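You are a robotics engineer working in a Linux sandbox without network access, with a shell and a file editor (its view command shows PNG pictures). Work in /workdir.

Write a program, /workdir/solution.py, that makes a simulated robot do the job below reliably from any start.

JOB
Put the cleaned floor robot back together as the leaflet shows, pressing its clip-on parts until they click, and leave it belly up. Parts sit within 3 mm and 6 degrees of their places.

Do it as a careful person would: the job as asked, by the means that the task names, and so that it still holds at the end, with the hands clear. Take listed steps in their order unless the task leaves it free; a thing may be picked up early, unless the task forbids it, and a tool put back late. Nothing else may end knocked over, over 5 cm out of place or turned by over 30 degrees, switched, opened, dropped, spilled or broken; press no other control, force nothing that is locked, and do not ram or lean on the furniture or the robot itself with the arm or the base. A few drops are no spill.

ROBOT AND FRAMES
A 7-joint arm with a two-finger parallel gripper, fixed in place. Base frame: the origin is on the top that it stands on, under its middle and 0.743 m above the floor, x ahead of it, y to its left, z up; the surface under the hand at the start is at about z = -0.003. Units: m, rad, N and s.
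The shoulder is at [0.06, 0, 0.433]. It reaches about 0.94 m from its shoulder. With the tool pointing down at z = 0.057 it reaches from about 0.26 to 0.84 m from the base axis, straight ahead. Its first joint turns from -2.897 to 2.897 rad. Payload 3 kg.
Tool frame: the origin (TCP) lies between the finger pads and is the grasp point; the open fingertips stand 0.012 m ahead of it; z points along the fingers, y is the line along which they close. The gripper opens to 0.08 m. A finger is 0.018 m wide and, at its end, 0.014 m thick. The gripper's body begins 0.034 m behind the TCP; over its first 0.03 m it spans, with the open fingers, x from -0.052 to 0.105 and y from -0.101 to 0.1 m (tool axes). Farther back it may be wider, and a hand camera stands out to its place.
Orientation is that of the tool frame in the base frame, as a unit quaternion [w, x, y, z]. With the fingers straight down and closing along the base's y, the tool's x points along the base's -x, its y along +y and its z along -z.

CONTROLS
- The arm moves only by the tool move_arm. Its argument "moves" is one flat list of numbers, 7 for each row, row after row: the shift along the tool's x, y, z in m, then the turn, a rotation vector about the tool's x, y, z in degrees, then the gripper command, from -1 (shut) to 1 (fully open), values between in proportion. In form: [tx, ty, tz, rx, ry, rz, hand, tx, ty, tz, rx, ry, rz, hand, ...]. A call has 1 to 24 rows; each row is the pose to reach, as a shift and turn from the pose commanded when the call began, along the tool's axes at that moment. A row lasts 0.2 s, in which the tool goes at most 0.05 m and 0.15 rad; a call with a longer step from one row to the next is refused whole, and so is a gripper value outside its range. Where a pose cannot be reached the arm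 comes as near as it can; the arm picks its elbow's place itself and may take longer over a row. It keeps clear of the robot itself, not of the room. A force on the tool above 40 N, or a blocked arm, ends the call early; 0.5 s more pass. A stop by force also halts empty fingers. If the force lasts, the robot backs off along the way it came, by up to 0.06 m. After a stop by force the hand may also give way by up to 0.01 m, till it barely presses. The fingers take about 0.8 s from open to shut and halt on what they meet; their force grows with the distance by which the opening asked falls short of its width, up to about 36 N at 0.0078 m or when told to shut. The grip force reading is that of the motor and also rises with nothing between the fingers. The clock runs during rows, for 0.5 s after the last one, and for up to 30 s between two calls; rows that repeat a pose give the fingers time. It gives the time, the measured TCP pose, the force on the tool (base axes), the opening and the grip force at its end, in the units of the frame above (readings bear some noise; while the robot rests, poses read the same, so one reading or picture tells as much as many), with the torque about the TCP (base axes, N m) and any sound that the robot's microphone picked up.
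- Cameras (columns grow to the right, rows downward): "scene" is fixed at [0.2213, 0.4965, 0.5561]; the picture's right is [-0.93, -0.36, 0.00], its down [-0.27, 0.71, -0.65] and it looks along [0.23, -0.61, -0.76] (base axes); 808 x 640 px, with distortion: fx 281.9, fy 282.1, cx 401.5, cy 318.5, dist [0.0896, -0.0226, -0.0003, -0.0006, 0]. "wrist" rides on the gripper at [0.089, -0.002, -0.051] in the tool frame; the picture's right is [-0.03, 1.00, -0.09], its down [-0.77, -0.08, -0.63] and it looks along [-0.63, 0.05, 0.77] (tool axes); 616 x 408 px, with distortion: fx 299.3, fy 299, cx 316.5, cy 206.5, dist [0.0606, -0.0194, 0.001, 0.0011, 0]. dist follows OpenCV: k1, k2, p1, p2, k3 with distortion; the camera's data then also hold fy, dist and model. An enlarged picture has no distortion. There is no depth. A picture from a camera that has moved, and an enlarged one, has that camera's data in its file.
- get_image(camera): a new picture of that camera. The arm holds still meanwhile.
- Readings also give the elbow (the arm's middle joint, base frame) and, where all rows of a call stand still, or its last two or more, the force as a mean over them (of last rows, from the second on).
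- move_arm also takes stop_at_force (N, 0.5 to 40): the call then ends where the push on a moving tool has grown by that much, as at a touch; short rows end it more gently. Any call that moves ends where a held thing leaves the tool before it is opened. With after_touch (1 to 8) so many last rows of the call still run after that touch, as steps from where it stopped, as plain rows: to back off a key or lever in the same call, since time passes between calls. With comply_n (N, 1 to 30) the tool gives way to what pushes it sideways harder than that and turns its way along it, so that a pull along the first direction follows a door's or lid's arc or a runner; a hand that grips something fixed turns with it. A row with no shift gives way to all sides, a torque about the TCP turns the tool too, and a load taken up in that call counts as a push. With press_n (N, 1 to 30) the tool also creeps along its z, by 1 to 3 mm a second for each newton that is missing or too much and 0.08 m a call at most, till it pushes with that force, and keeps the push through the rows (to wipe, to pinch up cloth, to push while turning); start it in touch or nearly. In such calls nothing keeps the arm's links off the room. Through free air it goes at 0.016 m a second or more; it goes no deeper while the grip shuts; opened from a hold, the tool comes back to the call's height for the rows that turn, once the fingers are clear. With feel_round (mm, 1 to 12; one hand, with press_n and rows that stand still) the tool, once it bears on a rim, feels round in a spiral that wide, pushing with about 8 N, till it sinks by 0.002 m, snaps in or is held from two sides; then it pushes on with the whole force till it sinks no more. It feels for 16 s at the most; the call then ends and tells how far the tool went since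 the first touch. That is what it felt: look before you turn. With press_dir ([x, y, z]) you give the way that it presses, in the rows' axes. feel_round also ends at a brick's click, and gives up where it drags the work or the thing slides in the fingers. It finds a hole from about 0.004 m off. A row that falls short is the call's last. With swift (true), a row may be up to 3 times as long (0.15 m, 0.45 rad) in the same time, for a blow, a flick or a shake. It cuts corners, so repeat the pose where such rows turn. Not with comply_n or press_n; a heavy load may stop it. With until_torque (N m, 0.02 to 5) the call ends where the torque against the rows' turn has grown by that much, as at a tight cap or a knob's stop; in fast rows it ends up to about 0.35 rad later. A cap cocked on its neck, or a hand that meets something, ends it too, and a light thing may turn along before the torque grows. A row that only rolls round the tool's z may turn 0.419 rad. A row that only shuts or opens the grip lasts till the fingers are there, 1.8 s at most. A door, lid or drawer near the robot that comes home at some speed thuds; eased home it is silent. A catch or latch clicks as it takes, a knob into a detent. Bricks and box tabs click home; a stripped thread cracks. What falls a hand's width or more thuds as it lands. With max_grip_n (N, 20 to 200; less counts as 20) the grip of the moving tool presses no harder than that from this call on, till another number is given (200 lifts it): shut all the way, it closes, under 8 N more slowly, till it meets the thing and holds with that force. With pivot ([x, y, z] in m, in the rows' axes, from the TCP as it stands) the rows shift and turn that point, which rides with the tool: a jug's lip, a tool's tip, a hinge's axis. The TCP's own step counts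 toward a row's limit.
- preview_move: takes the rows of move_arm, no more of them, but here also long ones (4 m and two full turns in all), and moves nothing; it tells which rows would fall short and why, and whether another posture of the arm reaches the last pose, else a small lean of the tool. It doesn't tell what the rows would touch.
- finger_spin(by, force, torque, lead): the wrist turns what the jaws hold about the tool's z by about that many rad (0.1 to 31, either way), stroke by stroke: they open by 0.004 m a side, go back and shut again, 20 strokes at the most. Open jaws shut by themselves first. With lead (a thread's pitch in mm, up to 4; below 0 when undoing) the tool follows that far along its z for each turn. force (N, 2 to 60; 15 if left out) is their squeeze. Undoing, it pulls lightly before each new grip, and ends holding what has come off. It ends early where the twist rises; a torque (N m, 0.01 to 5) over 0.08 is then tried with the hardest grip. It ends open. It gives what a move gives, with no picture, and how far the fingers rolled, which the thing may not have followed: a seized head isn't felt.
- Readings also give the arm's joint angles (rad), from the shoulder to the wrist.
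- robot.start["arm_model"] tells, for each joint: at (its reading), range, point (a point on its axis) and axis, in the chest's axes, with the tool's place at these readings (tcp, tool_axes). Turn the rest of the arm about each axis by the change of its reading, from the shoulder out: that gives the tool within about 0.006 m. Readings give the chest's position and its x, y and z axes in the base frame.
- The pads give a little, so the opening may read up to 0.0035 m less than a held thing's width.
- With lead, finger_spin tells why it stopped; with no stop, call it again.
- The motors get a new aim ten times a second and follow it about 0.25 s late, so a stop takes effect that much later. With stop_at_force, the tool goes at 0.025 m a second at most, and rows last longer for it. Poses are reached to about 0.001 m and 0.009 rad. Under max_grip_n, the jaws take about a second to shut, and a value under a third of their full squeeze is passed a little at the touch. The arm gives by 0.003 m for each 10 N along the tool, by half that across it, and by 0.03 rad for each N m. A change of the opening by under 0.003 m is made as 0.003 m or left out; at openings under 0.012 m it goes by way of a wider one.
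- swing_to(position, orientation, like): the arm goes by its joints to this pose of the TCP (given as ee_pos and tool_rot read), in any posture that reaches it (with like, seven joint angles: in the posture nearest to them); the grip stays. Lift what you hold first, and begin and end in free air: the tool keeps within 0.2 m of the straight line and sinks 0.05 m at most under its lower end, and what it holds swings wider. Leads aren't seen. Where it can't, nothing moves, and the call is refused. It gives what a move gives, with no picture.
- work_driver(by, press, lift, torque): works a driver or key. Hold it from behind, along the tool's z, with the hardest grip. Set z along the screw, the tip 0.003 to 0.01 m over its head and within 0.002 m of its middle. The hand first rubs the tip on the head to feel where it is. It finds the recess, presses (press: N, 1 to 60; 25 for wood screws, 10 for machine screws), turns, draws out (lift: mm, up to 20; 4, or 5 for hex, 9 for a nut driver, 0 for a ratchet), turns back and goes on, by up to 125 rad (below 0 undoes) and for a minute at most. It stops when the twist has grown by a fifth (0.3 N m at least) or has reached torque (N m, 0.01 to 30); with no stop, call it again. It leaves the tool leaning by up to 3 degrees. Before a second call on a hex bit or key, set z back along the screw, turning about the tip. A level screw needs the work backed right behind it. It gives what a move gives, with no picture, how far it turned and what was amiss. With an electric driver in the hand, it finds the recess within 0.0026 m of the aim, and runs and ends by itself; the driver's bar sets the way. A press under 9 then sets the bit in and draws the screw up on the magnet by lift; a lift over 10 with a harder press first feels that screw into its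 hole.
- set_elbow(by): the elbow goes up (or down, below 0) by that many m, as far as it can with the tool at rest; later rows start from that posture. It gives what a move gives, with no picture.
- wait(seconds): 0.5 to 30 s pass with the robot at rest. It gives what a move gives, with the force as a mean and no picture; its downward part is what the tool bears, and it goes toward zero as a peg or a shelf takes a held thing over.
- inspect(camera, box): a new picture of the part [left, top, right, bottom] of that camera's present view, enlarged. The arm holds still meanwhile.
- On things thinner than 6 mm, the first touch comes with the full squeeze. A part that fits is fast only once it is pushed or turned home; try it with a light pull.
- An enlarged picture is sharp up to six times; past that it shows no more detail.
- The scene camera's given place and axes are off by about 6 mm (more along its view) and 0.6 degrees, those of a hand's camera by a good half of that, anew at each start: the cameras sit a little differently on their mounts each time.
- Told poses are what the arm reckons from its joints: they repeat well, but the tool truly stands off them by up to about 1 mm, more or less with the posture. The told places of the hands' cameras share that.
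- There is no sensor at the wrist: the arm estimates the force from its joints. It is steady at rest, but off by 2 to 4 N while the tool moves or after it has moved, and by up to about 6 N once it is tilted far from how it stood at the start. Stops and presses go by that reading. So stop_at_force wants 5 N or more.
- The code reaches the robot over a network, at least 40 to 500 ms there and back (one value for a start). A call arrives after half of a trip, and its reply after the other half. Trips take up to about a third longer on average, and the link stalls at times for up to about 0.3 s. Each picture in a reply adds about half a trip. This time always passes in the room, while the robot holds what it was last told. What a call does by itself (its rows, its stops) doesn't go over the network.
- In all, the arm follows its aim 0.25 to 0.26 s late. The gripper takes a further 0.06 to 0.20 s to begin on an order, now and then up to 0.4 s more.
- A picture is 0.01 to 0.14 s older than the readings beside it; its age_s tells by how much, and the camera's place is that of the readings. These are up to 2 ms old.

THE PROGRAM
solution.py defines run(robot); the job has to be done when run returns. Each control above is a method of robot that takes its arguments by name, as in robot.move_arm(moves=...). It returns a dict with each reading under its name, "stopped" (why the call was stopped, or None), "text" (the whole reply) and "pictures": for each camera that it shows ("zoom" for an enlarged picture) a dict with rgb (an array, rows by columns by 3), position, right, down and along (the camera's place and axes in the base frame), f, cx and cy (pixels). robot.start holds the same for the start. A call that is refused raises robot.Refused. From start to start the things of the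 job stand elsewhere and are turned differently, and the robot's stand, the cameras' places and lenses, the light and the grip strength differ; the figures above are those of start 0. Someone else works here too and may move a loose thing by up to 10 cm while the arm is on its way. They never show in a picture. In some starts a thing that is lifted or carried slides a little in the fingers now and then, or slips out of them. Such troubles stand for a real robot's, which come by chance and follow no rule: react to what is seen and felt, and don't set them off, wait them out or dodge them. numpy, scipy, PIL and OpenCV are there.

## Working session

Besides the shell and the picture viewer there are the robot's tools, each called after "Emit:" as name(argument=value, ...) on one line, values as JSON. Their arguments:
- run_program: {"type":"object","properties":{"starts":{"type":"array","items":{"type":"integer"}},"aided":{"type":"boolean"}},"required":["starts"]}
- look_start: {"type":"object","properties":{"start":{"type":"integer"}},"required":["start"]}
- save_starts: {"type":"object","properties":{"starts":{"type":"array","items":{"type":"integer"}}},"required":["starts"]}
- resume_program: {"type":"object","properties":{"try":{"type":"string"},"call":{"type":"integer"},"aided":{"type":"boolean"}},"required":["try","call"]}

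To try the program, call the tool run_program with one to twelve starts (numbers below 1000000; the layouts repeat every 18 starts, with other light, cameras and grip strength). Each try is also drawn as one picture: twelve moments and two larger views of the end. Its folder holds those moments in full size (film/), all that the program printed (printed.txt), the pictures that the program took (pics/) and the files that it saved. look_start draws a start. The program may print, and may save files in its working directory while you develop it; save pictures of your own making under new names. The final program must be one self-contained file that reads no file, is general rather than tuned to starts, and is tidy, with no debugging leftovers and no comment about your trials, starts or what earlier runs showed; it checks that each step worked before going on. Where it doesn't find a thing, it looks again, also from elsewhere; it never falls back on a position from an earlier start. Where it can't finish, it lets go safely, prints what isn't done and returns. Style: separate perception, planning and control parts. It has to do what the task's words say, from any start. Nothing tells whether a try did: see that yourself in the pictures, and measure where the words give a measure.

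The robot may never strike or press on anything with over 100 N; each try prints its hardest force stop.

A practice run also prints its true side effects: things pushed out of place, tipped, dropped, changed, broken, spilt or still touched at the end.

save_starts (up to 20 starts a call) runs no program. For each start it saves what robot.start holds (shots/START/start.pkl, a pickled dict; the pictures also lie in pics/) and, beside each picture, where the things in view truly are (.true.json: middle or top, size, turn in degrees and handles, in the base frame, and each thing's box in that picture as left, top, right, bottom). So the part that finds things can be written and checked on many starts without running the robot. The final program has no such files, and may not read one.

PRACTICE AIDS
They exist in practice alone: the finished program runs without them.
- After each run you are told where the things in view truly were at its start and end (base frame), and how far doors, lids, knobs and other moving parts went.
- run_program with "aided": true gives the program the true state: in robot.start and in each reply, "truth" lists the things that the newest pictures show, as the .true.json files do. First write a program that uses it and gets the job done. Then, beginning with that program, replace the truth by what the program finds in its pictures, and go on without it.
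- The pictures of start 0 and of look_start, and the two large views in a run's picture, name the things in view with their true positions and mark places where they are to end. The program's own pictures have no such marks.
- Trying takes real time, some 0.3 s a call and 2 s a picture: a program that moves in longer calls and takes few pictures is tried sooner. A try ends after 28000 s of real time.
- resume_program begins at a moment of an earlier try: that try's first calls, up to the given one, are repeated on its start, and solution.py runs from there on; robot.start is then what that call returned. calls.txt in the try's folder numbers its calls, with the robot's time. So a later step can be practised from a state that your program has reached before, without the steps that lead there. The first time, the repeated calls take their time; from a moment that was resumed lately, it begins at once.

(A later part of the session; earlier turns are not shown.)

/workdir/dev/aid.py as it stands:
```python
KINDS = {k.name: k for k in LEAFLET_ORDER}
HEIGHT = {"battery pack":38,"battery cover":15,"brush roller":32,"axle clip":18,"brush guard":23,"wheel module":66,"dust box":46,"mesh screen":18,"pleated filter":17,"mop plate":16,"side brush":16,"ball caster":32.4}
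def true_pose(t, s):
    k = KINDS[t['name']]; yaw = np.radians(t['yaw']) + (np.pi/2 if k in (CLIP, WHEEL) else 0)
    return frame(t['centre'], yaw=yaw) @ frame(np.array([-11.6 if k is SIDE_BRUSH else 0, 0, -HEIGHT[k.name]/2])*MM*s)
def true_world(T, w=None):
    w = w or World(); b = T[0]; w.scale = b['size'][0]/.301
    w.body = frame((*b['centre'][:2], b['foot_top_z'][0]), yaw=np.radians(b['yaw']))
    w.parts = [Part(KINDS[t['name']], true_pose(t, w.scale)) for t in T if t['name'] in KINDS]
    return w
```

```bash
cd /workdir && ./lg 036_start132 . 200 | tail -40; ls runs/036_start132 | head -50; cat dev/ck.py
```

```text
1437 4344: ---- checkpoint 
1447 4364: examined side brush 0.874 0.874 1 {0.6 0.5 15.8|0 t180}  #149
1447 4364: TROUBLE side brush there is no place to take it anew 
1453 4402: relocated 0.956 <0.2 0.1 0.3|0 -0.1 0.1>  #150
1453 4402: ---- checkpoint 
1463 4423: examined side brush 0.91 0.91 1 {0.5 0.6 16.0|0 t180}  #151
1463 4423: TROUBLE side brush there is no place to take it anew 
1469 4462: relocated 0.967 <-0.1 -0.1 -0.4|0 0 -0.1>  #152
1469 4462: ---- checkpoint 
1479 4482: examined side brush 0.924 0.924 1 {0.5 0.6 15.9|0 t180}  #153
1479 4482: TROUBLE side brush there is no place to take it anew 
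1485 4520: relocated 0.959 <0.3 -0.3 0.1|0 -0.1 0.2>  #154
1485 4520: ---- checkpoint 
1495 4542: examined side brush 0.934 0.934 1 {0.6 0.8 16.0|0 t180}  #155
1495 4542: TROUBLE side brush there is no place to take it anew 
1501 4580: relocated 0.939 <-0.5 0.1 0|-0.1 0.1 -0.1>  #156
1501 4580: ---- checkpoint 
1511 4600: examined side brush 0.926 0.926 1 {0.7 0.7 15.7|0 t180}  #157
1511 4600: TROUBLE side brush there is no place to take it anew 
1517 4639: relocated 0.976 <0.1 0 0.1|0 0 0>  #158
1517 4639: ---- checkpoint 
1527 4660: examined side brush 0.906 0.906 1 {0.7 0.8 16.2|0 t180}  #159
1527 4660: TROUBLE side brush there is no place to take it anew 
1533 4698: relocated 0.884 <-0.2 0.2 0.4|-0.1 0 -0.1>  #160
1533 4698: ---- checkpoint 
1543 4718: examined side brush 0.881 0.881 1 {0.6 0.9 15.9|0 t180}  #161
1543 4718: TROUBLE side brush there is no place to take it anew 
1549 4756: relocated 0.94 <0.4 0.1 -0.4|0.1 0 0.2>  #162
1549 4756: ---- checkpoint 
1559 4775: examined side brush 0.937 0.937 1 {0.6 0.7 15.8|0 t180}  #163
1559 4775: TROUBLE side brush there is no place to take it anew 
1564 4813: relocated 0.969 <-0.1 -0.3 0.1|0 0 0>  #164
1564 4813: ---- checkpoint 
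1574 4835: examined side brush 0.898 0.898 1 {0.5 0.9 15.9|0 t180}  #165
1574 4835: TROUBLE side brush there is no place to take it anew 
1580 4873: relocated 0.973 <0.1 0.1 0|0 0 0>  #166
1580 4873: ---- checkpoint 
1580 4873: GAVE UP the side brush cannot be fitted 
1581 4876: real time 9285 cpu 3258 
1581 4876: memory 405 
calls.txt
ck1045.pkl
ck1077.pkl
ck109.pkl
ck1098.pkl
ck1163.pkl
ck1181.pkl
ck1197.pkl
ck1213.pkl
ck1229.pkl
ck1245.pkl
ck1261.pkl
ck1277.pkl
ck1293.pkl
ck1309.pkl
ck1325.pkl
ck1341.pkl
ck1357.pkl
ck1373.pkl
ck1389.pkl
ck1405.pkl
ck1421.pkl
ck1437.pkl
ck1453.pkl
ck1469.pkl
ck1485.pkl
ck1501.pkl
ck1517.pkl
ck1533.pkl
ck1549.pkl
ck1564.pkl
ck1580.pkl
ck548.pkl
ck578.pkl
ck615.pkl
ck641.pkl
ck669.pkl
ck693.pkl
ck71.pkl
ck714.pkl
ck760.pkl
ck788.pkl
ck806.pkl
ck85.pkl
ck865.pkl
ck909.pkl
ck938.pkl
ck964.pkl
ck985.pkl
film
import pickle,glob,sys,json
exec(''.join(open(f).read() for f in sorted(glob.glob('/workdir/src/[a-z]_*.py')))); exec(open('/workdir/dev/aid.py').read())
np.set_printoptions(precision=3,suppress=True,linewidth=160)
def log(*a,**k): pass
def off(*a): return ''
def load(run,n):
    st=pickle.load(open(glob.glob(f'/workdir/runs/{run}/ck{n}.pkl')[0],'rb'))
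    class R: start=dict(st['start'],pictures=dict(wrist=st['wrist']))
    job=Job(R); w=job.world; w.body,w.scale,w.bench=st['body'],st['scale'],st['bench']
    w.parts=[Part(KINDS[n],p,s) for n,p,s in st['parts']]; w.leaflet,w.heaps=([Solid(*c) for c in st[k]] for k in ('leaflet','heaps'))
    job.camera.mount[:]=st['mount']; job.known=st['known']; job.run_dir=run; return job
def view(job,n,width=.08):
    f=f'/workdir/runs/{job.run_dir}/pics/{n:03d}_zoom'; p=json.load(open(f+'.json')); p['rgb']=cv2.imread(f+'.png')[:,:,::-1]
    v=View(p,job.camera.mount); t=job.camera.tool_pose(v); v.screens=[s.placed(t) for s in fingers(width)+PALM[:2]]; return v
def err(job,kind,pose):
    P=[true_pose(t,job.world.scale) for t in job.known if t['name']==kind.name]
    p=min(P,key=lambda p:distance(p,pose)); return np.round(np.r_[(inverse(p)@pose)[:3,3]*1e3,np.degrees(wrap(yaw_of(pose)-yaw_of(p),kind.period)),np.degrees(tilt_of(pose))],1)
import re,os
def pics_of(run):
    calls=[l.split() for l in open(f'/workdir/runs/{run}/calls.txt') if l[0].isdigit()]
    ins=[int(c[0]) for c in calls if c[3]=='inspect']
    files=sorted(int(os.path.basename(f).split('_')[0]) for f in glob.glob(f'/workdir/runs/{run}/pics/*_zoom.png'))
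    return dict(zip(ins[-len(files):] if len(ins)>len(files) and files[0]>20 else ins,files))
def views_at(job,pm,n,width=.08):
    V=[]
    while n in pm: V.insert(0,view(job,pm[n],width)); n-=1
    return V
def picks(run):
    pm=pics_of(run); ck=ex=None
    for l in open(f'/workdir/runs/{run}/log.txt'):
        n=int(l.split()[0])
        if 'checkpoint' in l: ck=n; moved=False
        if '~ moved' in l: moved=True
        if m:=re.search(r'examined ([a-z ]+) ',l): ex=(n,KINDS[m[1]])
        if 'confirm' in l and not moved and n in pm:
            job=load(run,ck); A,B=views_at(job,pm,ex[0]),views_at(job,pm,n); t=job.camera.tool_pose(B[0])
            L=job.world.loose(ex[1])
            if L: yield job,min(L,key=lambda p:distance(p.pose,t)),A,B,n
def draw(fit):
    ims=[]
    for m in fit.matches:
        im=(255*(m.view.rgb[:,:,::-1]/255.)**.7).astype(np.uint8).copy()
        for p,k in list(zip(m.view.project(m.points)[0],m.pull(0,.3e-3)[1]))[::2]:
            cv2.circle(im,tuple(int(v) for v in np.round(p*16)),12,(0,255,0) if k>.5 else (0,0,255),-1,cv2.LINE_AA,4)
        ims.append(im)
    return ims
def grid(ims,cols,size=None):
    ims=[cv2.resize(i,size,interpolation=cv2.INTER_AREA) if size else i for i in ims]; ims+=[0*ims[0]]*(-len(ims)%cols)
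    cv2.imwrite('/workdir/v.png',np.vstack([np.hstack(ims[i:i+cols]) for i in range(0,len(ims),cols)]))
def holds(run):
    """in-hand events: job, kind, views, n, previous-log"""
    pm=pics_of(run)
    for l in open(f'/workdir/runs/{run}/log.txt'):
        n=int(l.split()[0])
        if 'checkpoint' in l: ck=n
        if m:=re.search(r'grasp ([a-z ]+) ',l): k=KINDS[m[1]]
        if m:=re.search(r'gripped (\S+)',l): wd=float(m[1])
        if 'in hand' in l and n in pm: yield (lambda ck=ck,n=n,wd=wd:(j:=load(run,ck),views_at(j,pm,n,wd))),k,n,l
```

```bash
cd /workdir && cat src/g_job.py
```

```text
# ======================================================================================
# The job: looking around
# ======================================================================================

class Scout:
    """Takes the camera to where it sees things, and keeps the world up to date."""
    SURE, LIKELY, CONFIRMED, WORTH_A_LOOK = 0.85, 0.72, 0.66, 0.5

    def __init__(self, hand, camera):
        self.hand, self.camera = hand, camera
        self.arm, self.planner, self.world = hand.arm, hand.planner, hand.world
        self.veers = cycle((0, 1.5, 0.7, -1.5))

    def face(self, points, *how):
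        """Takes the camera to a viewpoint of these points. False if there is none."""
        for stance in islice(self.planner.viewpoints(np.atleast_2d(points), *how), 4):
            with suppress(Trouble):
                self.hand.travel(stance)
                self.arm.set_jaws(FULL_OPENING)
                return True
        return False

    def survey(self):
        world = self.world
        self.arm.move(shifted(self.arm.goal, 0.08 * EZ), 0.045)
        views = self.locate_body()
        self.locate_leaflet(views)
        self.calibrate()
        views += self.search(LEAFLET_ORDER)
        outlines = [world.footprint(part.kind.shape, part.pose) for part in world.parts]
        world.bench = cv2.convexHull(np.vstack(outlines + [world.footprint(BODY_HULL, world.body)]))
        chart = Chart(views, world.body, (0.75, 0.5), 4 * MM, world.tall() + world.hull())
        world.heaps = [heap for heap in find_heaps(chart)
                       if -0.25 < cv2.pointPolygonTest(world.bench, heap.pose[:2, 3].tolist(), True) < -0.02]
        log("surveyed", len(world.parts), len(world.heaps))  # DEV

    def locate_body(self):
        for azimuth in (0, -0.9, 0.9, -1.8, 1.8):
            middle = rotation(EZ * azimuth) @ (0.48, 0, 0)
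            if self.face(middle, 0.62):
                views = self.camera.panorama()
                fit = find_body(views, middle)
                log("body", fit.support, fit.in_sight, fit.scale)  # DEV
                if fit.support > 0.7:
                    self.world.body, self.world.scale = fit.pose, fit.scale
                    return views
        raise Trouble("the robot's body is nowhere to be seen")

    def locate_leaflet(self, views):
        world = self.world
        for aside in (0, -250, 250):
            target = world.in_body(aside, 280, 120)[:3, 3]
            if self.face(target, 0.52, yaw_of(world.body) + np.pi / 2 - self.planner.bearing(target), (0.5, 0.25, 0)):
                views = views + self.camera.panorama()
                sureness, pose = find_leaflet(views, world)
                log("leaflet", sureness, inverse(world.body) @ pose)  # DEV
                world.leaflet = [solid.placed(pose) for solid in LEAFLET.solids if sureness > 0.55]
                if sureness > 0.9:
                    return

    def calibrate(self):
        """Fits the body, the kit's scale and the camera's mount to views from far and near."""
        world, views = self.world, []
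        deck = world.in_body(0, 0, DECK)
        edges = transform(world.body, BODY.samples[::10, :3] * world.scale)
        for aside, veer, slant, away in ((0, 0, 0, 0.46), (0.12, 0, 0, 0.3), (-0.12, 0, 0, 0.3), (0, -1.5, 0.4, 0.19),
                                         (0, 0, 0.2, 0.19), (0, 1.5, 0.4, 0.19), (0, 3, 0.6, 0.19)):
            if self.face(transform(deck, (aside, 0, 0)), away, veer, (slant, 0.2, 0)):
                views += self.camera.picture_of(edges)
        fit = fit_shape(BODY, views, world.body, world.scale, (0.02, 0.02, 0.01, 0.003, 0.003, 0.1),
                        (12, 8, 5, 3, 2, 1.2, 0.8), scale_slack=0.03, calibrate=True)
        log("calibrated", fit.support, fit.scale, self.camera.mount, fit.pose, len(views))  # DEV
        if fit.support < 0.7:
            raise Trouble("the body does not look as it should")
        world.body, world.scale = fit.pose, fit.scale

    def search(self, kinds, near=None):
        """Looks for the missing parts of these kinds in widening rounds about a point, or else about the
        body's two sides. Doubtful sightings get a closer look. Returns the views taken from above."""
        world, seen, veer = self.world, [], next(self.veers)
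        tumbled = bool(world.tumbled.intersection(kinds))
        spots = self.planner.spots_to_search(tumbled)
        middles = [world.in_body(x, -40, 0)[:3, 3] for x in (330, -330)] if near is None else [near]
        for radius in (0.22, 1) if near is None else (0.1, 0.25, 2):
            doubtful = []
            while any(map(world.lacks, kinds)):
                wanted = spots[cdist(spots[:, :2], np.array(middles)[:, :2]).min(1) < radius]
                if not len(wanted):
                    break
                target = wanted[np.exp(-(cdist(wanted, wanted) / 0.15) ** 2).sum(1).argmax()]
                views = self.camera.panorama() if self.face(target, 0.4, veer, (0, 0.25, 0.5)) else []
                spots = spots[~covered(spots, target, 0.18 if tumbled else 0.25, views, world.tall() + world.hull())]
                for height in (-3, DECK + 6)[:1 + tumbled] if views else ():
                    ground = frame((*target[:2], world.in_body(0, 0, height)[2, 3]))
                    doubtful += self.spot(kinds, Chart(views, ground, (0.3, 0.3), screens=world.tall() + world.hull()))
                seen += views
            self.follow_up(doubtful)
        return seen

    def spot(self, kinds, chart):
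        """Notes the missing parts that a chart clearly shows, and returns the doubtful sightings."""
        def may_lie(kind, pose):
            return chart.ground[2, 3] < world.ground_under(pose) + 0.02 and world.has_room(kind, pose)

        world, doubtful = self.world, []
        for kind in sorted(filter(world.lacks, kinds), key=lambda kind: kind is DUST_BOX):
            lies = lies_of(kind, world.scale) if kind in world.tumbled else [UPRIGHT]
            for sureness, pose in sightings(kind, chart, world.scale, may_lie, lies):
                if sureness > self.SURE and kind not in world.tumbled and world.has_room(kind, pose):
                    log("spotted", kind.name, sureness, off(kind, pose))  # DEV
                    world.parts.append(Part(kind, pose))
                elif sureness > self.WORTH_A_LOOK:
                    doubtful.append((sureness, Part(kind, pose)))
                if not world.lacks(kind):
                    break
        return doubtful

    def follow_up(self, doubtful):
        """Examines the best few sightings of every kind that is still missing."""
        world, tried = self.world, []
        for _, part in sorted(doubtful, key=lambda sighting: -sighting[0]):
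            core = world.core_of(part.kind, part.pose)
            same = [np.linalg.norm(core - other) for kind, other in tried if kind is part.kind]
            if world.lacks(part.kind) and len(same) < 4 and min(same, default=1) > 0.04 and world.has_room(part.kind, part.pose):
                log("doubtful", part.kind.name, _, off(part.kind, part.pose))  # DEV
                tried.append((part.kind, core))
                world.parts.append(part)
                self.examine(part)

    def look_at(self, points, *how):
        """Close views of these points, or none if the camera cannot get to see them."""
        return self.camera.picture_of(points, 30) if self.face(points, 0.22, *how) else []

    def examine(self, part):
        """Measures a loose part from close by, and from all round if it may have tumbled or one look
        leaves doubt. Returns the views. Forgets the part if it is not there."""
        world, kind, tumbled = self.world, part.kind, part.kind in self.world.tumbled
        corners, screens = world.corners_of(kind.shape, part.pose), world.around(part)
        views = self.look_at(corners, 0, (0, 0.25, 0.5)) if tumbled else self.look_at(corners)
        if views:
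            ground = frame((*world.core_of(kind, part.pose)[:2], world.foot_of(kind, part.pose)))
            chart = Chart(views, ground, (0.13, 0.13), 1.5 * MM, screens)
            fit = fit_upright(kind, chart, part.pose, world)
            if tumbled or self.WORTH_A_LOOK < merit(kind, fit, views) < self.LIKELY:
                views = sum((self.look_at(corners, veer, (0.65, 0.4, 0.2)) for veer in (-1.6, 0, 1.6, 3.1)), views)
                fit = (fit_tumbled(kind, chart, views, part.pose, world.scale, lambda *where: world.has_room(*where, part)) if tumbled
                       else fit_resting(kind, views, fit.pose, world, screens))
            log("examined", kind.name, merit(kind, fit, views), fit.support, fit.in_sight, off(kind, fit.pose), show=fit)  # DEV
            if merit(kind, fit, views) > self.CONFIRMED:
                backwards = kind is ROLLER and chevron_side(fit.pose, world.scale, chart.views) < 0
                part.pose = fit.pose @ frame(yaw=np.pi * backwards)
                return views
        world.parts.remove(part)
        return None

    def confirm(self, part, earlier):
        """Checks that a part is still where it was in earlier views, and refines its pose."""
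        world, kind = self.world, part.kind
        screens = world.around(part)
        views = self.camera.picture_of(world.corners_of(kind.shape, part.pose))
        fit = fit_resting(kind, earlier + views, part.pose, world, screens)
        now = judge(kind.shape, views, fit.pose, world.scale, screens)
        log("confirm", fit.support, now.support, now.in_sight, off(kind, fit.pose), show=fit)  # DEV
        if now.matches and now.support < 0.55:
            raise Trouble("it has moved")
        part.pose = fit.pose

    def measure_hold(self, views=None):
        """Measures how the load lies in the fingers."""
        hand, shape = self.hand, self.hand.load.kind.shape
        views = views or self.camera.picture_of(self.world.corners_of(shape, self.arm.pose @ hand.held), 25)
        hand.check_grip()
        tool = self.camera.tool_pose(views[-1])
        fit = fit_held(hand.load.kind, views, tool, hand.held, self.world.scale, self.world.around(hand.load))
        log("in hand", fit.support, fit.in_sight, inverse(tool) @ fit.pose @ inverse(hand.held), off(hand.load.kind, fit.pose), show=fit)  # DEV
        if fit.support < max(0.55, 0.88 - 0.1 * len(hand.load.mishaps)):
            self.arm.follow([self.arm.goal])
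            hand.check_grip()
            raise Trouble("it lies askew in the fingers")
        hand.held = inverse(tool) @ fit.pose

    def sight(self, seat):
        """Measures the load and the body in the same pictures."""
        world, hand, shape = self.world, self.hand, self.hand.load.kind.shape
        rim = world.in_seat(seat, DECK)
        views = self.camera.picture_of(np.vstack([world.corners_of(shape, pose) for pose in (self.arm.pose @ hand.held, rim)]), 90)
        self.measure_hold(views)
        screens = world.kit(hand.load) + world.solids_of(shape, self.arm.pose @ hand.held)
        fit = fit_shape(BODY, views, world.body, world.scale, UNMOVED, (3, 1.5, 0.8), screens, pivot=rim)
        log("body", fit.support, fit.in_sight, inverse(world.body) @ fit.pose, len(views), show=fit)  # DEV
        if fit.support < 0.65:
            raise Trouble("the body has moved")
        world.move_body(fit.pose)

    def shows_home(self, part, seat):
        """Whether a part that lies low enough is in its seat. Only a shallow seat leaves doubt, and needs a look."""
        world, kind = self.world, part.kind
        if kind.entry - kind.home > 10:
            return True
        home = world.in_seat(seat, kind.home)
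        fit = fit_level(kind, self.look_at(world.corners_of(kind.shape, home), 0, (0, 0.25)), home, world.scale, world.around(part))
        log("home", fit.support, fit.in_sight, inverse(home) @ fit.pose, show=fit)  # DEV
        return not fit.matches or (fit.support > 0.7 and distance(fit.pose, home) < 0.003)

    def relocate_body(self):
        """Measures the body anew from above, wherever it may have been pushed."""
        world, views = self.world, []
        edges = transform(world.body, BODY.samples[::10, :3] * world.scale)
        for aside in (-70, 70):
            if self.face(world.in_body(aside, 0, DECK)[:3, 3], 0.36, 0, (0, 0.25)):
                views += self.camera.picture_of(edges, 40)
        guesses = Chart(views, world.body, (0.3, 0.3)).candidates(BODY, world.scale, (-0.6, 0.6), 2)
        seated = world.kit(*(part for part in world.parts if not part.seat))
        fits = [fit_shape(BODY, views, guess, world.scale, (0.02, 0.02, *UNMOVED[2:5], 0.1), (6, 4, 2, 1),
                          [solid.placed(guess @ inverse(world.body)) for solid in seated]) for guess in [world.body] + guesses]
        fit = max(fits, key=lambda fit: fit.support)
        log("relocated", fit.support, inverse(world.body) @ fit.pose, show=fit)  # DEV
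        if fit.support > 0.65:
            world.move_body(fit.pose)
        return views

    def review(self):
        """Looks the body over, and forgets every part whose seat is in plain view and does not show it."""
        world, views = self.world, self.relocate_body()
        for part in list(world.parts):
            fit = judge(part.kind.shape, views, part.pose, world.scale, world.hull() + world.kit(part), 2.5)
            log("review", part.kind.name, fit.support, fit.in_sight, off(part.kind, part.pose))  # DEV
            if fit.in_sight > 0.6 and fit.support * paint_match(part.kind, part.pose, world.scale, views) < 0.35:
                world.parts.remove(part)


# ======================================================================================
# The job: assembly
# ======================================================================================

class Job:
    ATTEMPTS = 14

    def __init__(self, robot):
        self.world, self.arm = World(), Arm(robot)
        self.camera = Camera(robot, self.arm)
        self.planner = Planner(robot.start, self.world, self.camera.in_tool)
        self.hand = Hand(self.arm, self.planner)
        self.scout = Scout(self.hand, self.camera)
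        self.lost_at = self.stuck = None

    def find(self, kind):
        """A loose part of a kind, freshly measured, with the views of it."""
        for _ in range(4):
            if self.world.lacks(kind):
                self.scout.search([kind], self.lost_at)
            if self.world.lacks(kind):
                self.world.tumbled.add(kind)
            for part in self.world.loose(kind)[:1]:
                self.lost_at = part.pose[:3, 3]
                views = self.scout.examine(part)
                if views:
                    return part, views
        raise Lost(f"the {kind.name} is nowhere to be seen")

    def pick(self, part, grasp, views):
        tool = part.pose @ grasp.entry
        part.mishaps.append(grasp)
        log("grasp", part.kind.name, grasp.cost, grasp.crowding, grasp.seats, grasp.width, grasp.opening)  # DEV
        self.hand.travel(self.planner.stance(backed_off(tool, self.planner.APPROACH), tool))
        self.scout.confirm(part, views)
        self.hand.take(part, grasp)
        self.scout.measure_hold()

    def resting_place(self, part, grasp, away_from):
        """A pose on the bench, on a bare spot if there is one, from which a part is easy to take."""
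        half = np.abs(self.world.corners_of(part.kind.shape, np.eye(4))[:, :2]).max(0) + 0.006
        views, spare = [], None
        for pose in self.planner.free_places(part, away_from):
            bare = is_bare(views, pose, half)
            if (bare or (bare is None and len(views) < 5)) and self.planner.allows_regrasp(part, grasp, pose):
                spare = pose if spare is None else spare
                if bare is None and self.scout.face(pose[:3, 3], 0.36, 0, (0, 0.25)):
                    views.append(self.camera.shoot((0, 0, *self.camera.size)))
                if is_bare(views, pose, half):
                    return pose
        if spare is None:
            raise Trouble("there is no place to take it anew")
        return spare

    def shift(self, part, grasp, views, away_from=None):
        """Moves a part to a handier place."""
        if grasp is None:
            raise Trouble("no grasp reaches it")
        place = self.resting_place(part, grasp, away_from)
        log("rest", place)  # DEV
        self.pick(part, grasp, views)
        self.hand.set_down(place @ grasp.rest)
        part.mishaps.clear()

    def goes_in(self, part, seat):
        """Brings the held part over a seat and lowers it. If it does not go in, lifts it again."""
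        world, hand, arm, kind, held = self.world, self.hand, self.arm, part.kind, self.hand.held
        hand.travel(self.planner.stance(*(hand.tool_for(world.in_seat(seat, z)) for z in (kind.entry + HOVER, kind.home))))
        self.scout.sight(seat)
        if angle_between(held, hand.held) > 0.1:
            return False
        entered, smoothly = hand.lower_into(seat)
        if entered and (kind.spins or not smoothly):
            self.scout.measure_hold()
            if kind.spins:
                hand.twist_to(seat)
            entered = world.seat_under(kind, arm.pose @ hand.held) is not None
        if not entered:
            arm.move(shifted(arm.goal, HOVER * MM * EZ), 0.01)
        return entered

    def insert(self, part):
        """Brings the held part into its seat and presses it home."""
        world, hand, arm, latched = self.world, self.hand, self.arm, self.arm.latched
        for _ in range(3):
            seat = self.planner.choose_seat(part, inverse(hand.held))
            if seat is None:
                raise Trouble("its seat is out of reach in this grasp")
            if self.goes_in(part, seat):
                part.pose = world.in_seat(seat, world.height_of(arm.pose @ hand.held))
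                log("release at", world.height_of(part.pose), arm.latched - latched)  # DEV
                hand.release(0.03)
                return self.settle(part, seat, latched)
        raise Trouble("it does not go in")

    def settle(self, part, seat, latched):
        """Pushes a part in its seat till it has clicked or, if it is not the clip-on sort, lies at the bottom.
        `latched` is the count of clicks before it went in."""
        kind, hand, heights = part.kind, self.hand, [np.inf] * 3
        forces = [hand.FIRM] + [hand.HARD] * 5 if kind.clicks else [hand.GENTLE] + [hand.FIRM] * 2
        while not (self.arm.latched > latched or (not kind.clicks and -3.5 < heights[-1] < 2.5 and self.scout.shows_home(part, seat))):
            if not forces or heights[-1] > heights[-3] - 1:
                self.stuck = part
                raise Trouble("it does not go home")
            heights.append(hand.push(part, seat, forces.pop(0)) - kind.home)
        part.pose, part.seat = self.world.in_seat(seat, kind.home), seat
        log("SEATED", kind.name, self.arm.latched - latched, off(kind, part.pose))  # DEV

    def advance(self, kind):
        """One step toward seating a part of a kind: clears the way, fetches it or puts it in."""
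        part, views = self.find(kind)
        seat = self.world.seat_under(kind, part.pose)
        if seat and part is not self.stuck:
            part.pose = self.world.in_seat(seat, self.world.height_of(part.pose))
            return self.settle(part, seat, self.arm.latched)
        self.stuck = None
        grasp = self.planner.choose_grasp(part, part.pose)
        for other in self.planner.neighbours(part, grasp) if grasp else ():
            self.scout.examine(other)
            grasp = self.planner.choose_grasp(part, part.pose)
        blocker = self.planner.blocker(part, grasp)
        tightness = (grasp.crowding + 0.2) * (1 + 0.3 * len(part.mishaps) ** 2) if grasp else np.inf
        if blocker:
            views = self.scout.examine(blocker)
            if views:
                self.shift(blocker, self.planner.choose_grasp(blocker, blocker.pose), views, part)
        elif tightness > 1.5 * (1 + part.drags) and (drag := self.planner.choose_drag(part)):
            self.hand.drag(part, *drag)
        elif grasp and grasp.seats:
            self.pick(part, grasp, views)
            self.insert(part)
        else:
            self.shift(part, grasp, views)

    def recover(self, trouble):
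        """Puts back what is still held, gets clear and checks where the body is."""
        hand, arm = self.hand, self.arm
        if hand.load and not isinstance(trouble, Dropped):
            with suppress(Trouble):
                hand.set_down(hand.load.pose)
        if hand.load:
            self.world.parts.remove(hand.load)
            self.world.tumbled.add(hand.load.kind)
            self.lost_at = arm.pose[:3, 3]
        with suppress(Trouble):
            hand.release(0.03)
            self.scout.relocate_body()

    def assemble(self):
        for kind in LEAFLET_ORDER:
            attempts = 0
            while self.world.free_seats(kind):
                checkpoint(self)  # DEV
                attempts += 1
                if attempts > self.ATTEMPTS * len(kind.seats):
                    raise Lost(f"the {kind.name} cannot be fitted")
                try:
                    self.advance(kind)
                except (Trouble, self.arm.robot.Refused) as trouble:
                    log("TROUBLE", kind.name, trouble)  # DEV
                    print(f"{kind.name}: {trouble}")
                    self.recover(trouble)

    def run(self):
        try:
            self.scout.survey()
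            self.assemble()
            self.scout.review()
            self.assemble()
        except (Lost, Trouble, self.arm.robot.Refused) as trouble:
            log("GAVE UP", trouble)  # DEV
            print(f"Stopped: {trouble}.")
            with suppress(Trouble, self.arm.robot.Refused):
                self.hand.release(0.1)
        missing = [kind.name for kind in LEAFLET_ORDER if self.world.free_seats(kind)]
        print("Not fitted: " + ", ".join(missing) if missing else "All parts are home.")


def run(robot):
    Job(robot).run()
```

```bash
cd /workdir && sed -n 108,478p src/e_planning.py
```

```text
@dataclass(eq=False)
class Grasp:
    """The tool's pose in the part's frame, before the jaws shut (`entry`) and once they have drawn
    the part between them (`pose`), with the width held and the opening on the way in.
    `rest` is the pose, seen from its place, in which the part can be set down from this grasp."""
    entry: np.ndarray
    pose: np.ndarray
    width: float
    opening: float
    seats: bool
    cost: float
    rest: np.ndarray
    crowding: float = 0.0

    def swept(self, pose):
        """Sets of points that the fingers pass as they shut on a part at a pose."""
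        half_shut = round((self.opening + self.width) / 2, 3)
        return [transform(pose @ self.entry, finger_skin(half_shut)),
                transform(pose @ self.pose, finger_skin(round(self.width, 3)))][:1 + (angle_between(self.entry, self.pose) < 0.1)]


def tool_on_part(grip, scale, place=(0, 0), turn=0.0, pitch=0.0):
    lowest = TIP_AHEAD * np.cos(pitch) + 9 * MM * abs(np.sin(pitch))
    axes = rotation(EZ * (grip.closing + turn - np.pi / 2)) @ DOWN @ rotation(EY * pitch)
    return frame(np.array([*place, grip.tip]) * MM * scale + lowest * EZ, axes)


@lru_cache(maxsize=None)
def grasps_of(kind, scale):
    """All grasps of a kind of part, the plainest first. To reach farther or to keep clear of things,
    the hand may be pitched, come down off centre, or lean round the roller's axle. To seat a part held
    off centre, the camera has to face its nearer end."""
    grasps, axle = [], frame(ROLLER_AXLE * MM * scale * EZ)
    dodges = [(aside, 0) for aside in (0, 0.008, -0.008, 0.016, -0.016)]
    dodges += [(0, lean) for lean in (0.15, -0.15, 0.3, -0.3, 0.42, -0.42) if kind is ROLLER]
    for rank, grip in enumerate(kind.grips):
        width = grip.width * MM * scale
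        for place, turn, pitch, (aside, lean) in product(grip.places, (0, np.pi), np.radians(range(-50, 51, 10)), dodges):
            pose = tool_on_part(grip, scale, place, turn, pitch)
            entry = axle @ frame(axes=rotation(EX * lean)) @ inverse(axle) @ pose @ frame(aside * EY)
            seats = grip.seats and pitch == 0 and pose[:2, 0] @ place >= 0
            cost = 0.1 * min(rank, 1) + (not seats) * (1 + 0.005 * np.hypot(*place)) + abs(pitch) + 2 * abs(lean) + 50 * abs(aside)
            if width + 2 * abs(aside) < FULL_OPENING - 0.003:
                grasps.append(Grasp(entry, pose, width, width + 2 * abs(aside), seats, cost, UPRIGHT))
    return sorted(grasps, key=lambda grasp: grasp.cost)


def ways_to_turn(shape, scale, axis):
    """Poses on the ground that a part can be brought into by turning it about an axis, and a cost for how
    far from upright it then comes to rest. If the axis runs from top to bottom, it is to be stood on end."""
    angles, poses, costs = np.radians(range(-180, 180, 10)), [], []
    for goal in [0 * EY] if abs(axis[2]) < 0.5 else [EY * np.pi / 2, -EY * np.pi / 2]:
        turns = [rotation(goal) @ rotation(axis * angle) for angle in angles]
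        feet = [shape.extent[(shape.extent @ turn[2]).argmin()] for turn in turns]
        heights = np.array([turn[2] @ (shape.mass_centre - foot) for turn, foot in zip(turns, feet)])
        for k, (angle, turn, foot) in enumerate(zip(angles, turns, feet)):
            k += int(np.sign(angle))
            while way := heights.take((k - 1, k, k + 1), mode="wrap").argmin() - 1:
                k += way
            poses.append(frame(scale * (rotation(goal) @ foot * (1, 1, 0) - turn @ foot), turn))
            costs.append(0.5 * (abs(angles.take(k, mode="wrap")) + np.linalg.norm(goal)) + 0.3 * abs(angle))
    return np.array(poses), np.array(costs)


def righted(poses, costs, tool, width):
    """The cheapest of these poses of a part with the tool on it, raised till the hand is clear of the ground."""
    ups = (poses @ tool)[:, 2]
    palm, tips = ((points @ ups[:, :3].T).min(0) + ups[:, 3] for points in (PALM_SKIN, finger_skin(width)))
    lifts = np.maximum(0, np.maximum(0.012 - palm, 0.002 - tips))
    costs = np.where((ups[:, 2] < 0.02) & (lifts < 0.035), costs + 25 * lifts, np.inf)
    return shifted(poses[costs.argmin()], lifts[costs.argmin()] * EZ), costs.min()


@lru_cache(maxsize=None)
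def turning_grasps_of(kind, scale):
    """Grasps from all sides, as a tumbled part needs them; those that right it farthest come first."""
    grasps, solids = [], [solid.placed(UPRIGHT, scale) for solid in kind.shape.solids]
    for handle in kind.handles:
        width, ways = round(handle.width * MM * scale, 3), ways_to_turn(kind.shape, scale, handle.axis)
        for point, flip, pitch, (x, z) in product(product(handle.xs, handle.ys, handle.zs), (0, np.pi),
                                                  np.radians(range(0, 360, 12)), ((0, 2), (0, 7), (6, 6), (-6, 6))):
            axes = rotation(swing(EY, handle.axis)) @ rotation(EY * pitch) @ rotation(EZ * flip)
            tool = frame(np.array(point) * MM * scale, axes) @ frame((-x * MM, 0, -z * MM))
            if (clearance(transform(tool, PALM_SKIN), solids, 0.005) > 0.004
                    and clearance(transform(tool, finger_skin(round(width + 0.003, 3))), solids, 0.001) > 0.0005):
                rest, cost = righted(*ways, tool, width)
                grasps.append(Grasp(tool, tool, width, width, False, TURNING_COST + cost + 0.02 * (abs(x) + z), rest))
    return sorted(grasps, key=lambda grasp: grasp.cost)


def deepest(kind, tool, width, scale):
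    """The height to which a part can be lowered into its seat with the tool at this pose on it."""
    tips = transform(tool, finger_skin(round(width, 3))) / scale / MM
    inside_dust_box = kind is MESH and np.abs(tips[:, 1]).max() < 19
    return kind.home if inside_dust_box else max(kind.home, kind.floor + 1.2 - tips[:, 2].min())


def steps_between(corners, longest):
    """Joint angles along straight legs, no further apart than `longest`, without the first."""
    for start, end in zip(corners, corners[1:]):
        if np.abs(end - start).max() > 0.01:
            yield from np.linspace(start, end, int((np.abs(end - start) / longest).max()) + 2)[1:]


def backed_off(pose, length):
    return shifted(pose, -length * pose[:3, 2])


@dataclass
class Stance:
    """A pose of the tool with the joint angles by which to reach it."""
    pose: np.ndarray
    joints: np.ndarray


class Planner:
    APPROACH = 0.045
    FOREARM_RADIUS = 0.065
    DEAREST = 8.0

    def __init__(self, start, world, camera_in_tool):
        self.kinematics, self.world, self.camera_in_tool = Kinematics(start), world, camera_in_tool

    def obstacles(self, *without, ground=-np.inf):
        """All solids but those of some parts. `ground` is the bench's height, which is the table's or the mat's."""
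        world, mat = self.world, self.world.body[2, 3]
        bench = Solid(frame((0, 0, np.clip(ground, mat - MAT * MM, mat) - 0.5)), np.array([2, 2, 0.5]))
        return world.around(*without) + world.heaps + [bench]

    def forearm_clearance(self, joints):
        points = self.kinematics.forearm(joints)
        obstacles = self.world.tall() if points[:, 2].min() > 0.2 else self.obstacles(ground=np.inf)
        return clearance(points, obstacles, 0.1) - self.FOREARM_RADIUS

    def stance(self, *poses, postures=Kinematics.POSTURES):
        """A stance at the first pose from which the others are within reach too, or None."""
        for posture in postures:
            for pose in poses[::-1]:
                joints = self.kinematics.solve(pose, posture)
                if joints is None or self.forearm_clearance(joints) < 0:
                    break
            else:
                return Stance(poses[0], joints)
        return None

    def stance_at(self, joints):
        return Stance(self.kinematics.chain(joints)[0], joints)

    def detours(self, start, goal):
        """Lists of joint angles to pass on the way, from none to a high arc near the base."""
        kinematics = self.kinematics
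        yield []
        ends = [kinematics.to_polar(kinematics.chain(joints)[0]) for joints in (start, goal)]
        postures = [min(kinematics.POSTURES, key=lambda p: abs(p - joints[4])) for joints in (start, goal)]
        for height in max(end[2] for end in ends) + np.arange(0, 0.36, 0.03):
            raised = [kinematics.solve(kinematics.from_polar(np.r_[end[:2], min(height, 0.2 if p else 1), end[3:]]), p)
                      for end, p in zip(ends, postures)]
            yield from ([raised[0]], [raised[1]], raised)
            for outermost in (0.7, 0.4):
                upright = [kinematics.solve(kinematics.from_polar(
                    (np.clip(end[0], 0.36, outermost), end[1], height, 0, 0, np.clip(end[5], -1.9, 3.4)))) for end in ends]
                yield from (upright, [raised[0], *upright], [*upright, raised[1]], [raised[0], *upright, raised[1]])

    def route(self, start, goal, opening, load=None, without=None):
        """Stances that lead from the joint angles `start` to the stance `goal`, as low as is clear
        for the hand and for the points of its load. None if there is no clear way."""
        obstacles = self.obstacles(without)
        points = np.vstack([PALM_SKIN, finger_skin(round(opening, 3))[::3]] + ([] if load is None else [load]))

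        def room(joints):
            hand = transform(self.kinematics.chain(joints)[0], points)
            return min(clearance(hand, obstacles), self.forearm_clearance(joints) + 0.01)

        def spare(joints):
            """How much more room there is than is wanted. Near a tight end of the way, less is wanted."""
            free, wanted = room(joints), min(0.018, *(snug + 0.02 * np.abs(joints - ends).max(1)))
            return free - wanted if free >= min(0, *snug) else -np.inf

        ends = np.array([start, goal.joints])
        snug = np.array([free - 0.3 * abs(free) - MM for free in map(room, ends)])
        best, most = None, -1.0
        for vias in self.detours(*ends):
            if any(via is None for via in vias):
                continue
            corners, least = [start, *vias, goal.joints], np.inf
            for joints in steps_between(corners, np.array([0.06, 0.04, 0.06, 0.06, 0.15, 0.1, 0.2])):
                least = min(least, spare(joints))
                if least < most:
                    break
            else:
                best, most = corners, least + MM
                if least >= 0:
                    break
        if best is None:
            return None
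        stops = list(steps_between(best, np.array([1.1, 1.1, 2, 1.5, 3, 2, 3.2])))[:-1]
        return [self.stance_at(joints) for joints in stops] + [goal]

    def aim(self, target, heading, slant, away):
        """The tool's pose that has the camera look at a target, `slant` off the vertical."""
        axes = rotation(EZ * heading) @ rotation(-EY * slant) @ np.c_[EY, EX, -EZ]
        return frame(target - away * axes[:, 2], axes @ rotation(-EX * 0.12)) @ inverse(self.camera_in_tool)

    def bearing(self, point):
        return self.kinematics.to_polar(frame(point, DOWN))[1]

    def spots_to_search(self, on_body):
        """A grid of points just above the bench within reach, and above the body if asked for."""
        world, spots = self.world, []
        for x, y in product(range(-700, 701, 50), range(-450, 451, 50)):
            place = world.in_body(x, y, 0)
            spot = np.r_[place[:2, 3], world.ground_under(place) + 0.015]
            if (np.linalg.norm(spot - self.kinematics.shoulder) < 0.92 and (on_body or not world.over_body(place))
                    and not any(solid.hides(spot[None], spot + EZ, 0.015)[0] for solid in world.tall())):
                spots.append(spot)
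        return np.array(spots)

    def viewpoints(self, points, away=0.22, veer=0.0, slants=(0.25, 0.5, 0, 0.75)):
        """Clear stances from which the camera sees all these points. If it can, it looks away from
        the base, turned by `veer`."""
        target, obstacles = points.mean(0), self.obstacles()
        heading = self.bearing(target) + veer
        hand = np.vstack([PALM_SKIN, finger_skin(FULL_OPENING)])
        for farther, slant, turn in product((0, 0.08, 0.2), slants, (0, 0.8, -0.8, 1.5, -1.5, 2.3, -2.3, 3.1)):
            pose = self.aim(target, heading + turn, slant, away + farther)
            eye = (pose @ self.camera_in_tool)[:3, 3]
            if any(solid.hides(points, eye).any() for solid in self.world.tall()):
                continue
            stance = self.stance(pose)
            lowest = transform(pose, hand)[:, 2].min() - self.world.body[2, 3]
            if stance and lowest > 0.08 and clearance(transform(pose, hand), obstacles) > 0.025:
                yield stance

    def lifted(self, pose, height, opening):
        """A pose higher up: straight above or, where something overhangs the hand, back along the tool."""
        above = shifted(pose, height * EZ)
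        hand = transform(above, np.vstack([PALM_SKIN, finger_skin(round(opening, 3))]))
        return above if clearance(hand, self.world.tall()) > 0.008 else backed_off(pose, height / max(-pose[2, 2], 0.7))

    def crowding(self, pose, opening, obstacles, swept=()):
        """A cost for how near the hand comes to things on its straight way to a pose, and at the
        further points `swept` that its fingers pass as they shut."""
        way = [backed_off(pose, length) for length in np.linspace(0, self.APPROACH, 4)]
        palm = clearance(np.vstack([transform(step, PALM_SKIN) for step in way[::3]]), obstacles, 0.012)
        tips = clearance(np.vstack([*swept, *(transform(step, finger_skin(opening)) for step in way)]), obstacles, 0.004)
        return 2 * (1 - palm / 0.012) ** 2 + (1 - tips / 0.004) ** 2

    def choose_grasp(self, part, pose, dearest=DEAREST, without=()):
        """The best grasp of a part that lies at a pose, or None."""
        kind, scale, best = part.kind, self.world.scale, None
        obstacles = [solid for solid in self.obstacles(part, *without, ground=self.world.foot_of(kind, pose))
                     if solid.distance_from(pose[:3, 3]) < 0.3]

        def grasps():
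            yield from grasps_of(kind, scale) if tilt_of(pose) < 1.2 else ()
            yield from turning_grasps_of(kind, scale) if dearest > TURNING_COST else ()

        for grasp in grasps():
            tool = pose @ grasp.entry
            stance = (grasp.cost < dearest and tool[2, 2] < -0.5 and clearance(transform(tool, PALM_SKIN), obstacles, MM) > 0
                      and self.stance(backed_off(tool, self.APPROACH), tool))
            if not stance:
                continue
            failures = sum(np.allclose(grasp.entry[:3, 2:], failed.entry[:3, 2:]) for failed in part.mishaps if pose is part.pose)
            cost = grasp.cost + 0.03 * abs(stance.joints[6]) + 0.05 * abs(stance.joints[4]) + 0.3 * failures ** 2
            for spare, unease in ((0.016, 0), (0.009, 0.15), (0.005, 0.4)):
                opening = round(min(grasp.opening + spare, FULL_OPENING), 3)
                crowding = self.crowding(tool, opening, obstacles, grasp.swept(pose))
                if cost + unease + crowding < dearest and (not grasp.seats or self.choose_seat(part, grasp.pose)):
                    dearest = cost + unease + crowding
                    best = replace(grasp, opening=opening, cost=dearest, crowding=crowding)
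        return best

    def neighbours(self, part, grasp):
        """The loose parts that the fingers come close to in a grasp."""
        tips = transform(part.pose @ grasp.entry, finger_skin(grasp.opening))
        return [other for other in self.world.parts if other is not part and not other.seat
                and clearance(tips, self.world.solids_of(other.kind.shape, other.pose)) < 0.006]

    def blocker(self, part, grasp):
        """The loose part, if any, that has to make way before the hand can get at this one."""
        if grasp and grasp.crowding < 0.9 / (1 + 2 * len(part.mishaps)):
            return None
        others = [other for other in self.world.parts if other is not part and not other.seat]
        eased = others and self.choose_grasp(part, part.pose, grasp.cost - 0.6 * grasp.crowding if grasp else self.DEAREST, others)
        if not eased:
            return None
        return max(others, key=lambda other: self.crowding(
            part.pose @ eased.entry, eased.opening, self.world.solids_of(other.kind.shape, other.pose), eased.swept(part.pose)))

    def way_out(self, part):
        """A short shift along the ground that takes a part away from what hems it in."""
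        corners, obstacles = self.world.corners_of(part.kind.shape, part.pose), self.obstacles(part)[:-1]
        ends = corners[cv2.convexHull(corners[:, :2].astype(np.float32), returnPoints=False)]

        def room(way):
            at_ends = np.mean([clearance(end + way, obstacles, 0.1) for end in ends])
            return at_ends + sum(clearance(corners + share * way, obstacles, 0.1) for share in (0.4, 1))

        return max((rotation(EZ * heading) @ (0.05, 0, 0) for heading in np.radians(range(0, 360, 15))), key=room)

    def choose_drag(self, part):
        """The tool's poses between which shut fingertips can draw a part out of a tight spot, or None.
        They bear on the middle of its top if they can, else nearer to its leading end."""
        obstacles, way, options = self.obstacles(part), self.way_out(part), []
        points = transform(part.pose, part.kind.shape.extent * self.world.scale)
        top = points[points[:, 2] > points[:, 2].max() - 2.5 * MM]
        for lead, turn, pitch in product((0, 1.7), np.radians(range(0, 360, 12)), np.radians(range(-48, 49, 8))):
            spot = top[np.linalg.norm(top - top.mean(0) - lead * way, axis=1).argmin()]
            start = backed_off(frame(spot, rotation(EZ * turn) @ DOWN @ rotation(EY * pitch)), TIP_AHEAD + 9 * MM * abs(np.tan(pitch)))
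            crowding = max(self.crowding(pose, 0.0, obstacles) for pose in (start, shifted(start, way)))
            if crowding < 1.2:
                options.append((crowding + 0.5 * abs(pitch) + 0.3 * lead, start))
        for _, start in sorted(options, key=lambda option: option[0]):
            if self.stance(backed_off(start, self.APPROACH), start, shifted(start, way)):
                return start, shifted(start, way)
        return None

    def choose_seat(self, part, tool):
        """The free seat (x, y, turn) that is easiest to fill with the tool at this pose on a part."""
        kind, obstacles = part.kind, self.obstacles(part)
        best, least = None, np.inf
        turns = [0] if kind is ROLLER else np.arange(0, 6.28, kind.period)
        for (x, y, yaw), turn in product(self.world.free_seats(kind), turns):
            above, lowest = (self.world.in_body(x, y, z, yaw + turn) @ tool for z in (kind.entry + HOVER, kind.home))
            stance = self.stance(above, lowest)
            room = clearance(transform(lowest, PALM_SKIN), obstacles, 0.02)
            if stance and room > 0.004:
                cost = 0.1 * abs(stance.joints[4]) + 0.05 * abs(stance.joints[6]) - 30 * room + distance(above, part.pose)
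                if cost < least:
                    best, least = (x, y, yaw + turn), cost
        return best

    def choose_push(self, part, seat, joints):
        """The tool's pose on a part in its seat from which to press it, nearest to these joint angles."""
        push, obstacles, options = part.kind.push, self.obstacles(part), []
        for turn in np.arange(0, 6.28, np.pi if push.width else np.pi / 4):
            tool = tool_on_part(push, self.world.scale, turn=turn)
            lowest = self.world.in_seat(seat, part.kind.home) @ tool
            stance = self.stance(backed_off(part.pose @ tool, 0.01), lowest)
            if stance:
                crowding = self.crowding(backed_off(lowest, 0.002), round(push.width * MM, 3), obstacles)
                options.append((3 * crowding + np.abs(stance.joints - joints).sum(), tool))
        return min(options, key=lambda option: option[0], default=(0, None))[1]

    def free_places(self, part, away_from=None):
        """Poses on the bench, the nearest first, at which a part would lie clear of all else."""
        world, obstacles = self.world, self.obstacles(part)[:-1]
        points = skin(world.solids_of(part.kind.shape, np.eye(4)), 0.02)
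        grid = [frame((x, y, world.body[2, 3])) for x, y in product(np.arange(-0.9, 0.9, 0.025), repeat=2)
                if cv2.pointPolygonTest(world.bench, (x, y), True) > 0.02
                and 0.3 < np.hypot(*((x, y) - self.kinematics.shoulder[:2])) < 0.72]
        if away_from:
            grid = [place for place in grid if distance(place, away_from.pose) > 0.25]
        for place in sorted(grid, key=lambda place: distance(place, part.pose)):
            for turn in np.radians(sorted(range(-150, 181, 30), key=abs)) if clearance(place[None, :3, 3], obstacles) > 0.025 else ():
                pose = place @ frame(yaw=yaw_of(part.pose) + turn)
                if clearance(transform(pose, points), obstacles) > 0.018:
                    yield pose

    def allows_regrasp(self, part, grasp, pose):
        """Whether a part held so can be set down at a pose, and from there be taken to its seat."""
        tool = pose @ grasp.rest @ grasp.pose
        stance = self.stance(tool, shifted(tool, 0.03 * EZ), backed_off(tool, self.APPROACH))
        return bool(stance and self.forearm_clearance(stance.joints) > 0.02
                    and self.crowding(tool, round(grasp.width + 0.008, 3), self.obstacles(part)) < 0.3
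                    and self.choose_grasp(part, pose, 0.7))
```

```bash
cd /workdir && ./lgr 036_start132 1040 1200 180
```

```text
1040 3032:   bears [-2.8 -0.1 8.1] [0.1 1.39e-14 2.7] 
1041 3034:   > stopped in row 5: touch 
1041 3034: pushed pleated filter 0.188 [-0.3 0.6 1.7] 
1045 3038: home 0.999 1 <1.2 0.1 0.2|0 0 -0.1>  #97
1045 3038: SEATED pleated filter 0 {-0.8 0 0.8|-0 t0} 
1045 3038: ---- checkpoint 
1047 3041: examined mop plate 0.951 0.951 1 {0.4 1.1 0.5|0 t0}  #98
1047 3041: grasp mop plate 0.0657 0 True 0.0311 0.047 
1049 3051: confirm 0.958 0.975 0.915 {0.5 1.0 0.7|0 t0}  #99
1053 3060: gripped 0.0307 0.0311 [1.2 -0.3 1.1] 
1055 3062: in hand 0.98 0.308 <0.8 0.3 -0.1|0 0 0> {0.5 0.9 0.8|0 t0}  #100
1059 3066: in hand 0.988 0.312 <0.3 0.1 -0.3|0 -0.3 -0.1> {-0.1 0.2 1.8|0 t1}  #101
1059 3066: body 0.992 0.0658 <-0.1 -0.2 -0.2|0.1 0.1 0> 2  #102
1061 3071:   at 69.29 for 69 [1.2 -2 -1.1] 
1062 3073:   > stopped in row 1: touch 
1063 3074:   bears [-0.5 -1.8 6.7] [0.2 0.2 2.5] 
1064 3076:   bears [-0.8 0.4 12.1] [0.66 0.56 4.6] 
1065 3077:   bears [-2.2 0.7 21.3] [1.08 0.48 7.5] 
1066 3079:   > stopped in row 4: touch 
1066 3079:   at 68.46 for 68 [-1.5 0.3 3.7] 
1066 3079:   at 68.46 for 68 [-1.5 0.3 3.7] 
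1067 3079: in hand 0.991 0.304 <-0.1 0 0.1|0 -0.3 -0.1> {0.3 0.6 1.1|0 t1}  #103
1067 3079: release at 68.79 0 
1072 3086:   > stopped in row 6: touch 
1073 3088:   bears [-1.7 1.1 8.7] [0.1 0 2.8] 
1074 3089:   bears [-1.9 1.1 15.9] [0.62 -0.04 5.7] 
1075 3091:   > heard: snap 
1075 3091:   bears [-3.7 0.5 21.5] [0.68 -0.38 7.7] 
1076 3092: pushed mop plate 1.02 [0.9 1.2 0.5] 
1077 3093: SEATED mop plate 1 {0 0.4 0.3|-0 t0} 
1077 3093: ---- checkpoint 
1080 3098: examined side brush 0.963 0.963 1 {-1.0 0.6 -0.1|-1 t0}  #104
1080 3098: grasp side brush 0.0768 0.0545 True 0.0233 0.039 
1082 3106: confirm 0.951 0.951 0.929 {-0.8 0.5 0.1|-1 t0}  #105
1086 3116: gripped 0.0221 0.0233 [1.9 -0.2 0.2] 
1088 3117: in hand 0.955 0.497 <-0.1 0.2 0|-0.1 -0.4 -0.1> {0.3 1.7 0.3|-1 t0}  #106
1089 3121: DROPPING side brush 0.526 <-210.7 -1.5 107.3|10.1 3.9 93.4> 
1090 3122:   > heard: thud 
1090 3122: TROUBLE side brush let go on purpose 
1098 3130: relocated 0.973 <-0.3 -0.5 0|-0.1 0 0>  #107
1098 3130: ---- checkpoint 
1119 3193: doubtful side brush 0.984 {0.1 0.9 17.5|0 t173} 
1129 3229: examined side brush 0.877 0.877 1 {0.6 0.9 16.2|0 t180}  #108
1141 3274: examined side brush 0.929 0.929 1 {-0.1 -0.6 -0.7|-0 t0}  #109
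1141 3274: grasp side brush 0.0114 0 True 0.0233 0.039 
1144 3299: confirm 0.912 0.855 0.932 {-0.2 -0.5 -0.5|-0 t0}  #110
1148 3315:   ~ moved side brush [-1 -3 0] 11 t1 
1148 3315: gripped 0.0221 0.0233 [1.4 0.8 -0.2] 
1150 3316: in hand 0.939 0.531 <-2.3 0.8 -1.4|0.7 1.5 -11.1> {-0.1 -0.7 0.8|-0 t2}  #111
1154 3323: in hand 0.941 0.57 <-0.1 0 0.2|0.6 -0.2 0> {0.9 -0.7 0.4|-1 t1}  #112
1154 3323: body 0.967 0.0484 <0.4 0.5 0.2|0 0 0> 2  #113
1156 3329:   at 71.96 for 72.2 [1.9 1.6 -1] 
1157 3330:   > stopped in row 2: touch 
1158 3332:   bears [1.8 3.1 9.6] [0 -1.04e-14 2.7] 
1159 3333:   > heard: snap 
1159 3333:   bears [3 4.2 17.9] [0.36 -2.43e-14 4.5] 
1160 3334:   at 68.25 for 69.3 [1.5 2.3 2.1] 
1160 3334:   at 68.25 for 69.3 [1.5 2.3 2.1] 
1161 3334: in hand 0.941 0.51 <-0.3 -0.3 0.2|-0.1 -0.2 -0.2> {0 0.2 0.2|-1 t1}  #114
1161 3334: askew 0.359 
1161 3334: release at 68 1 
1163 3338: SEATED side brush 1 {0.3 0 -0.7|-1 t0} 
1163 3338: ---- checkpoint 
1175 3363: examined side brush 0.928 0.928 1 {0.5 0.8 15.8|0 t180}  #115
1175 3363: TROUBLE side brush there is no place to take it anew 
1181 3402: relocated 0.947 <-0.2 -0.6 -0.3|0 0 0>  #116
1181 3402: ---- checkpoint 
1191 3422: examined side brush 0.882 0.882 1 {0.6 0.5 16.0|0 t180}  #117
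1191 3422: TROUBLE side brush there is no place to take it anew 
1197 3460: relocated 0.955 <0.3 -0.1 0|0 0 0>  #118
1197 3460: ---- checkpoint 
```

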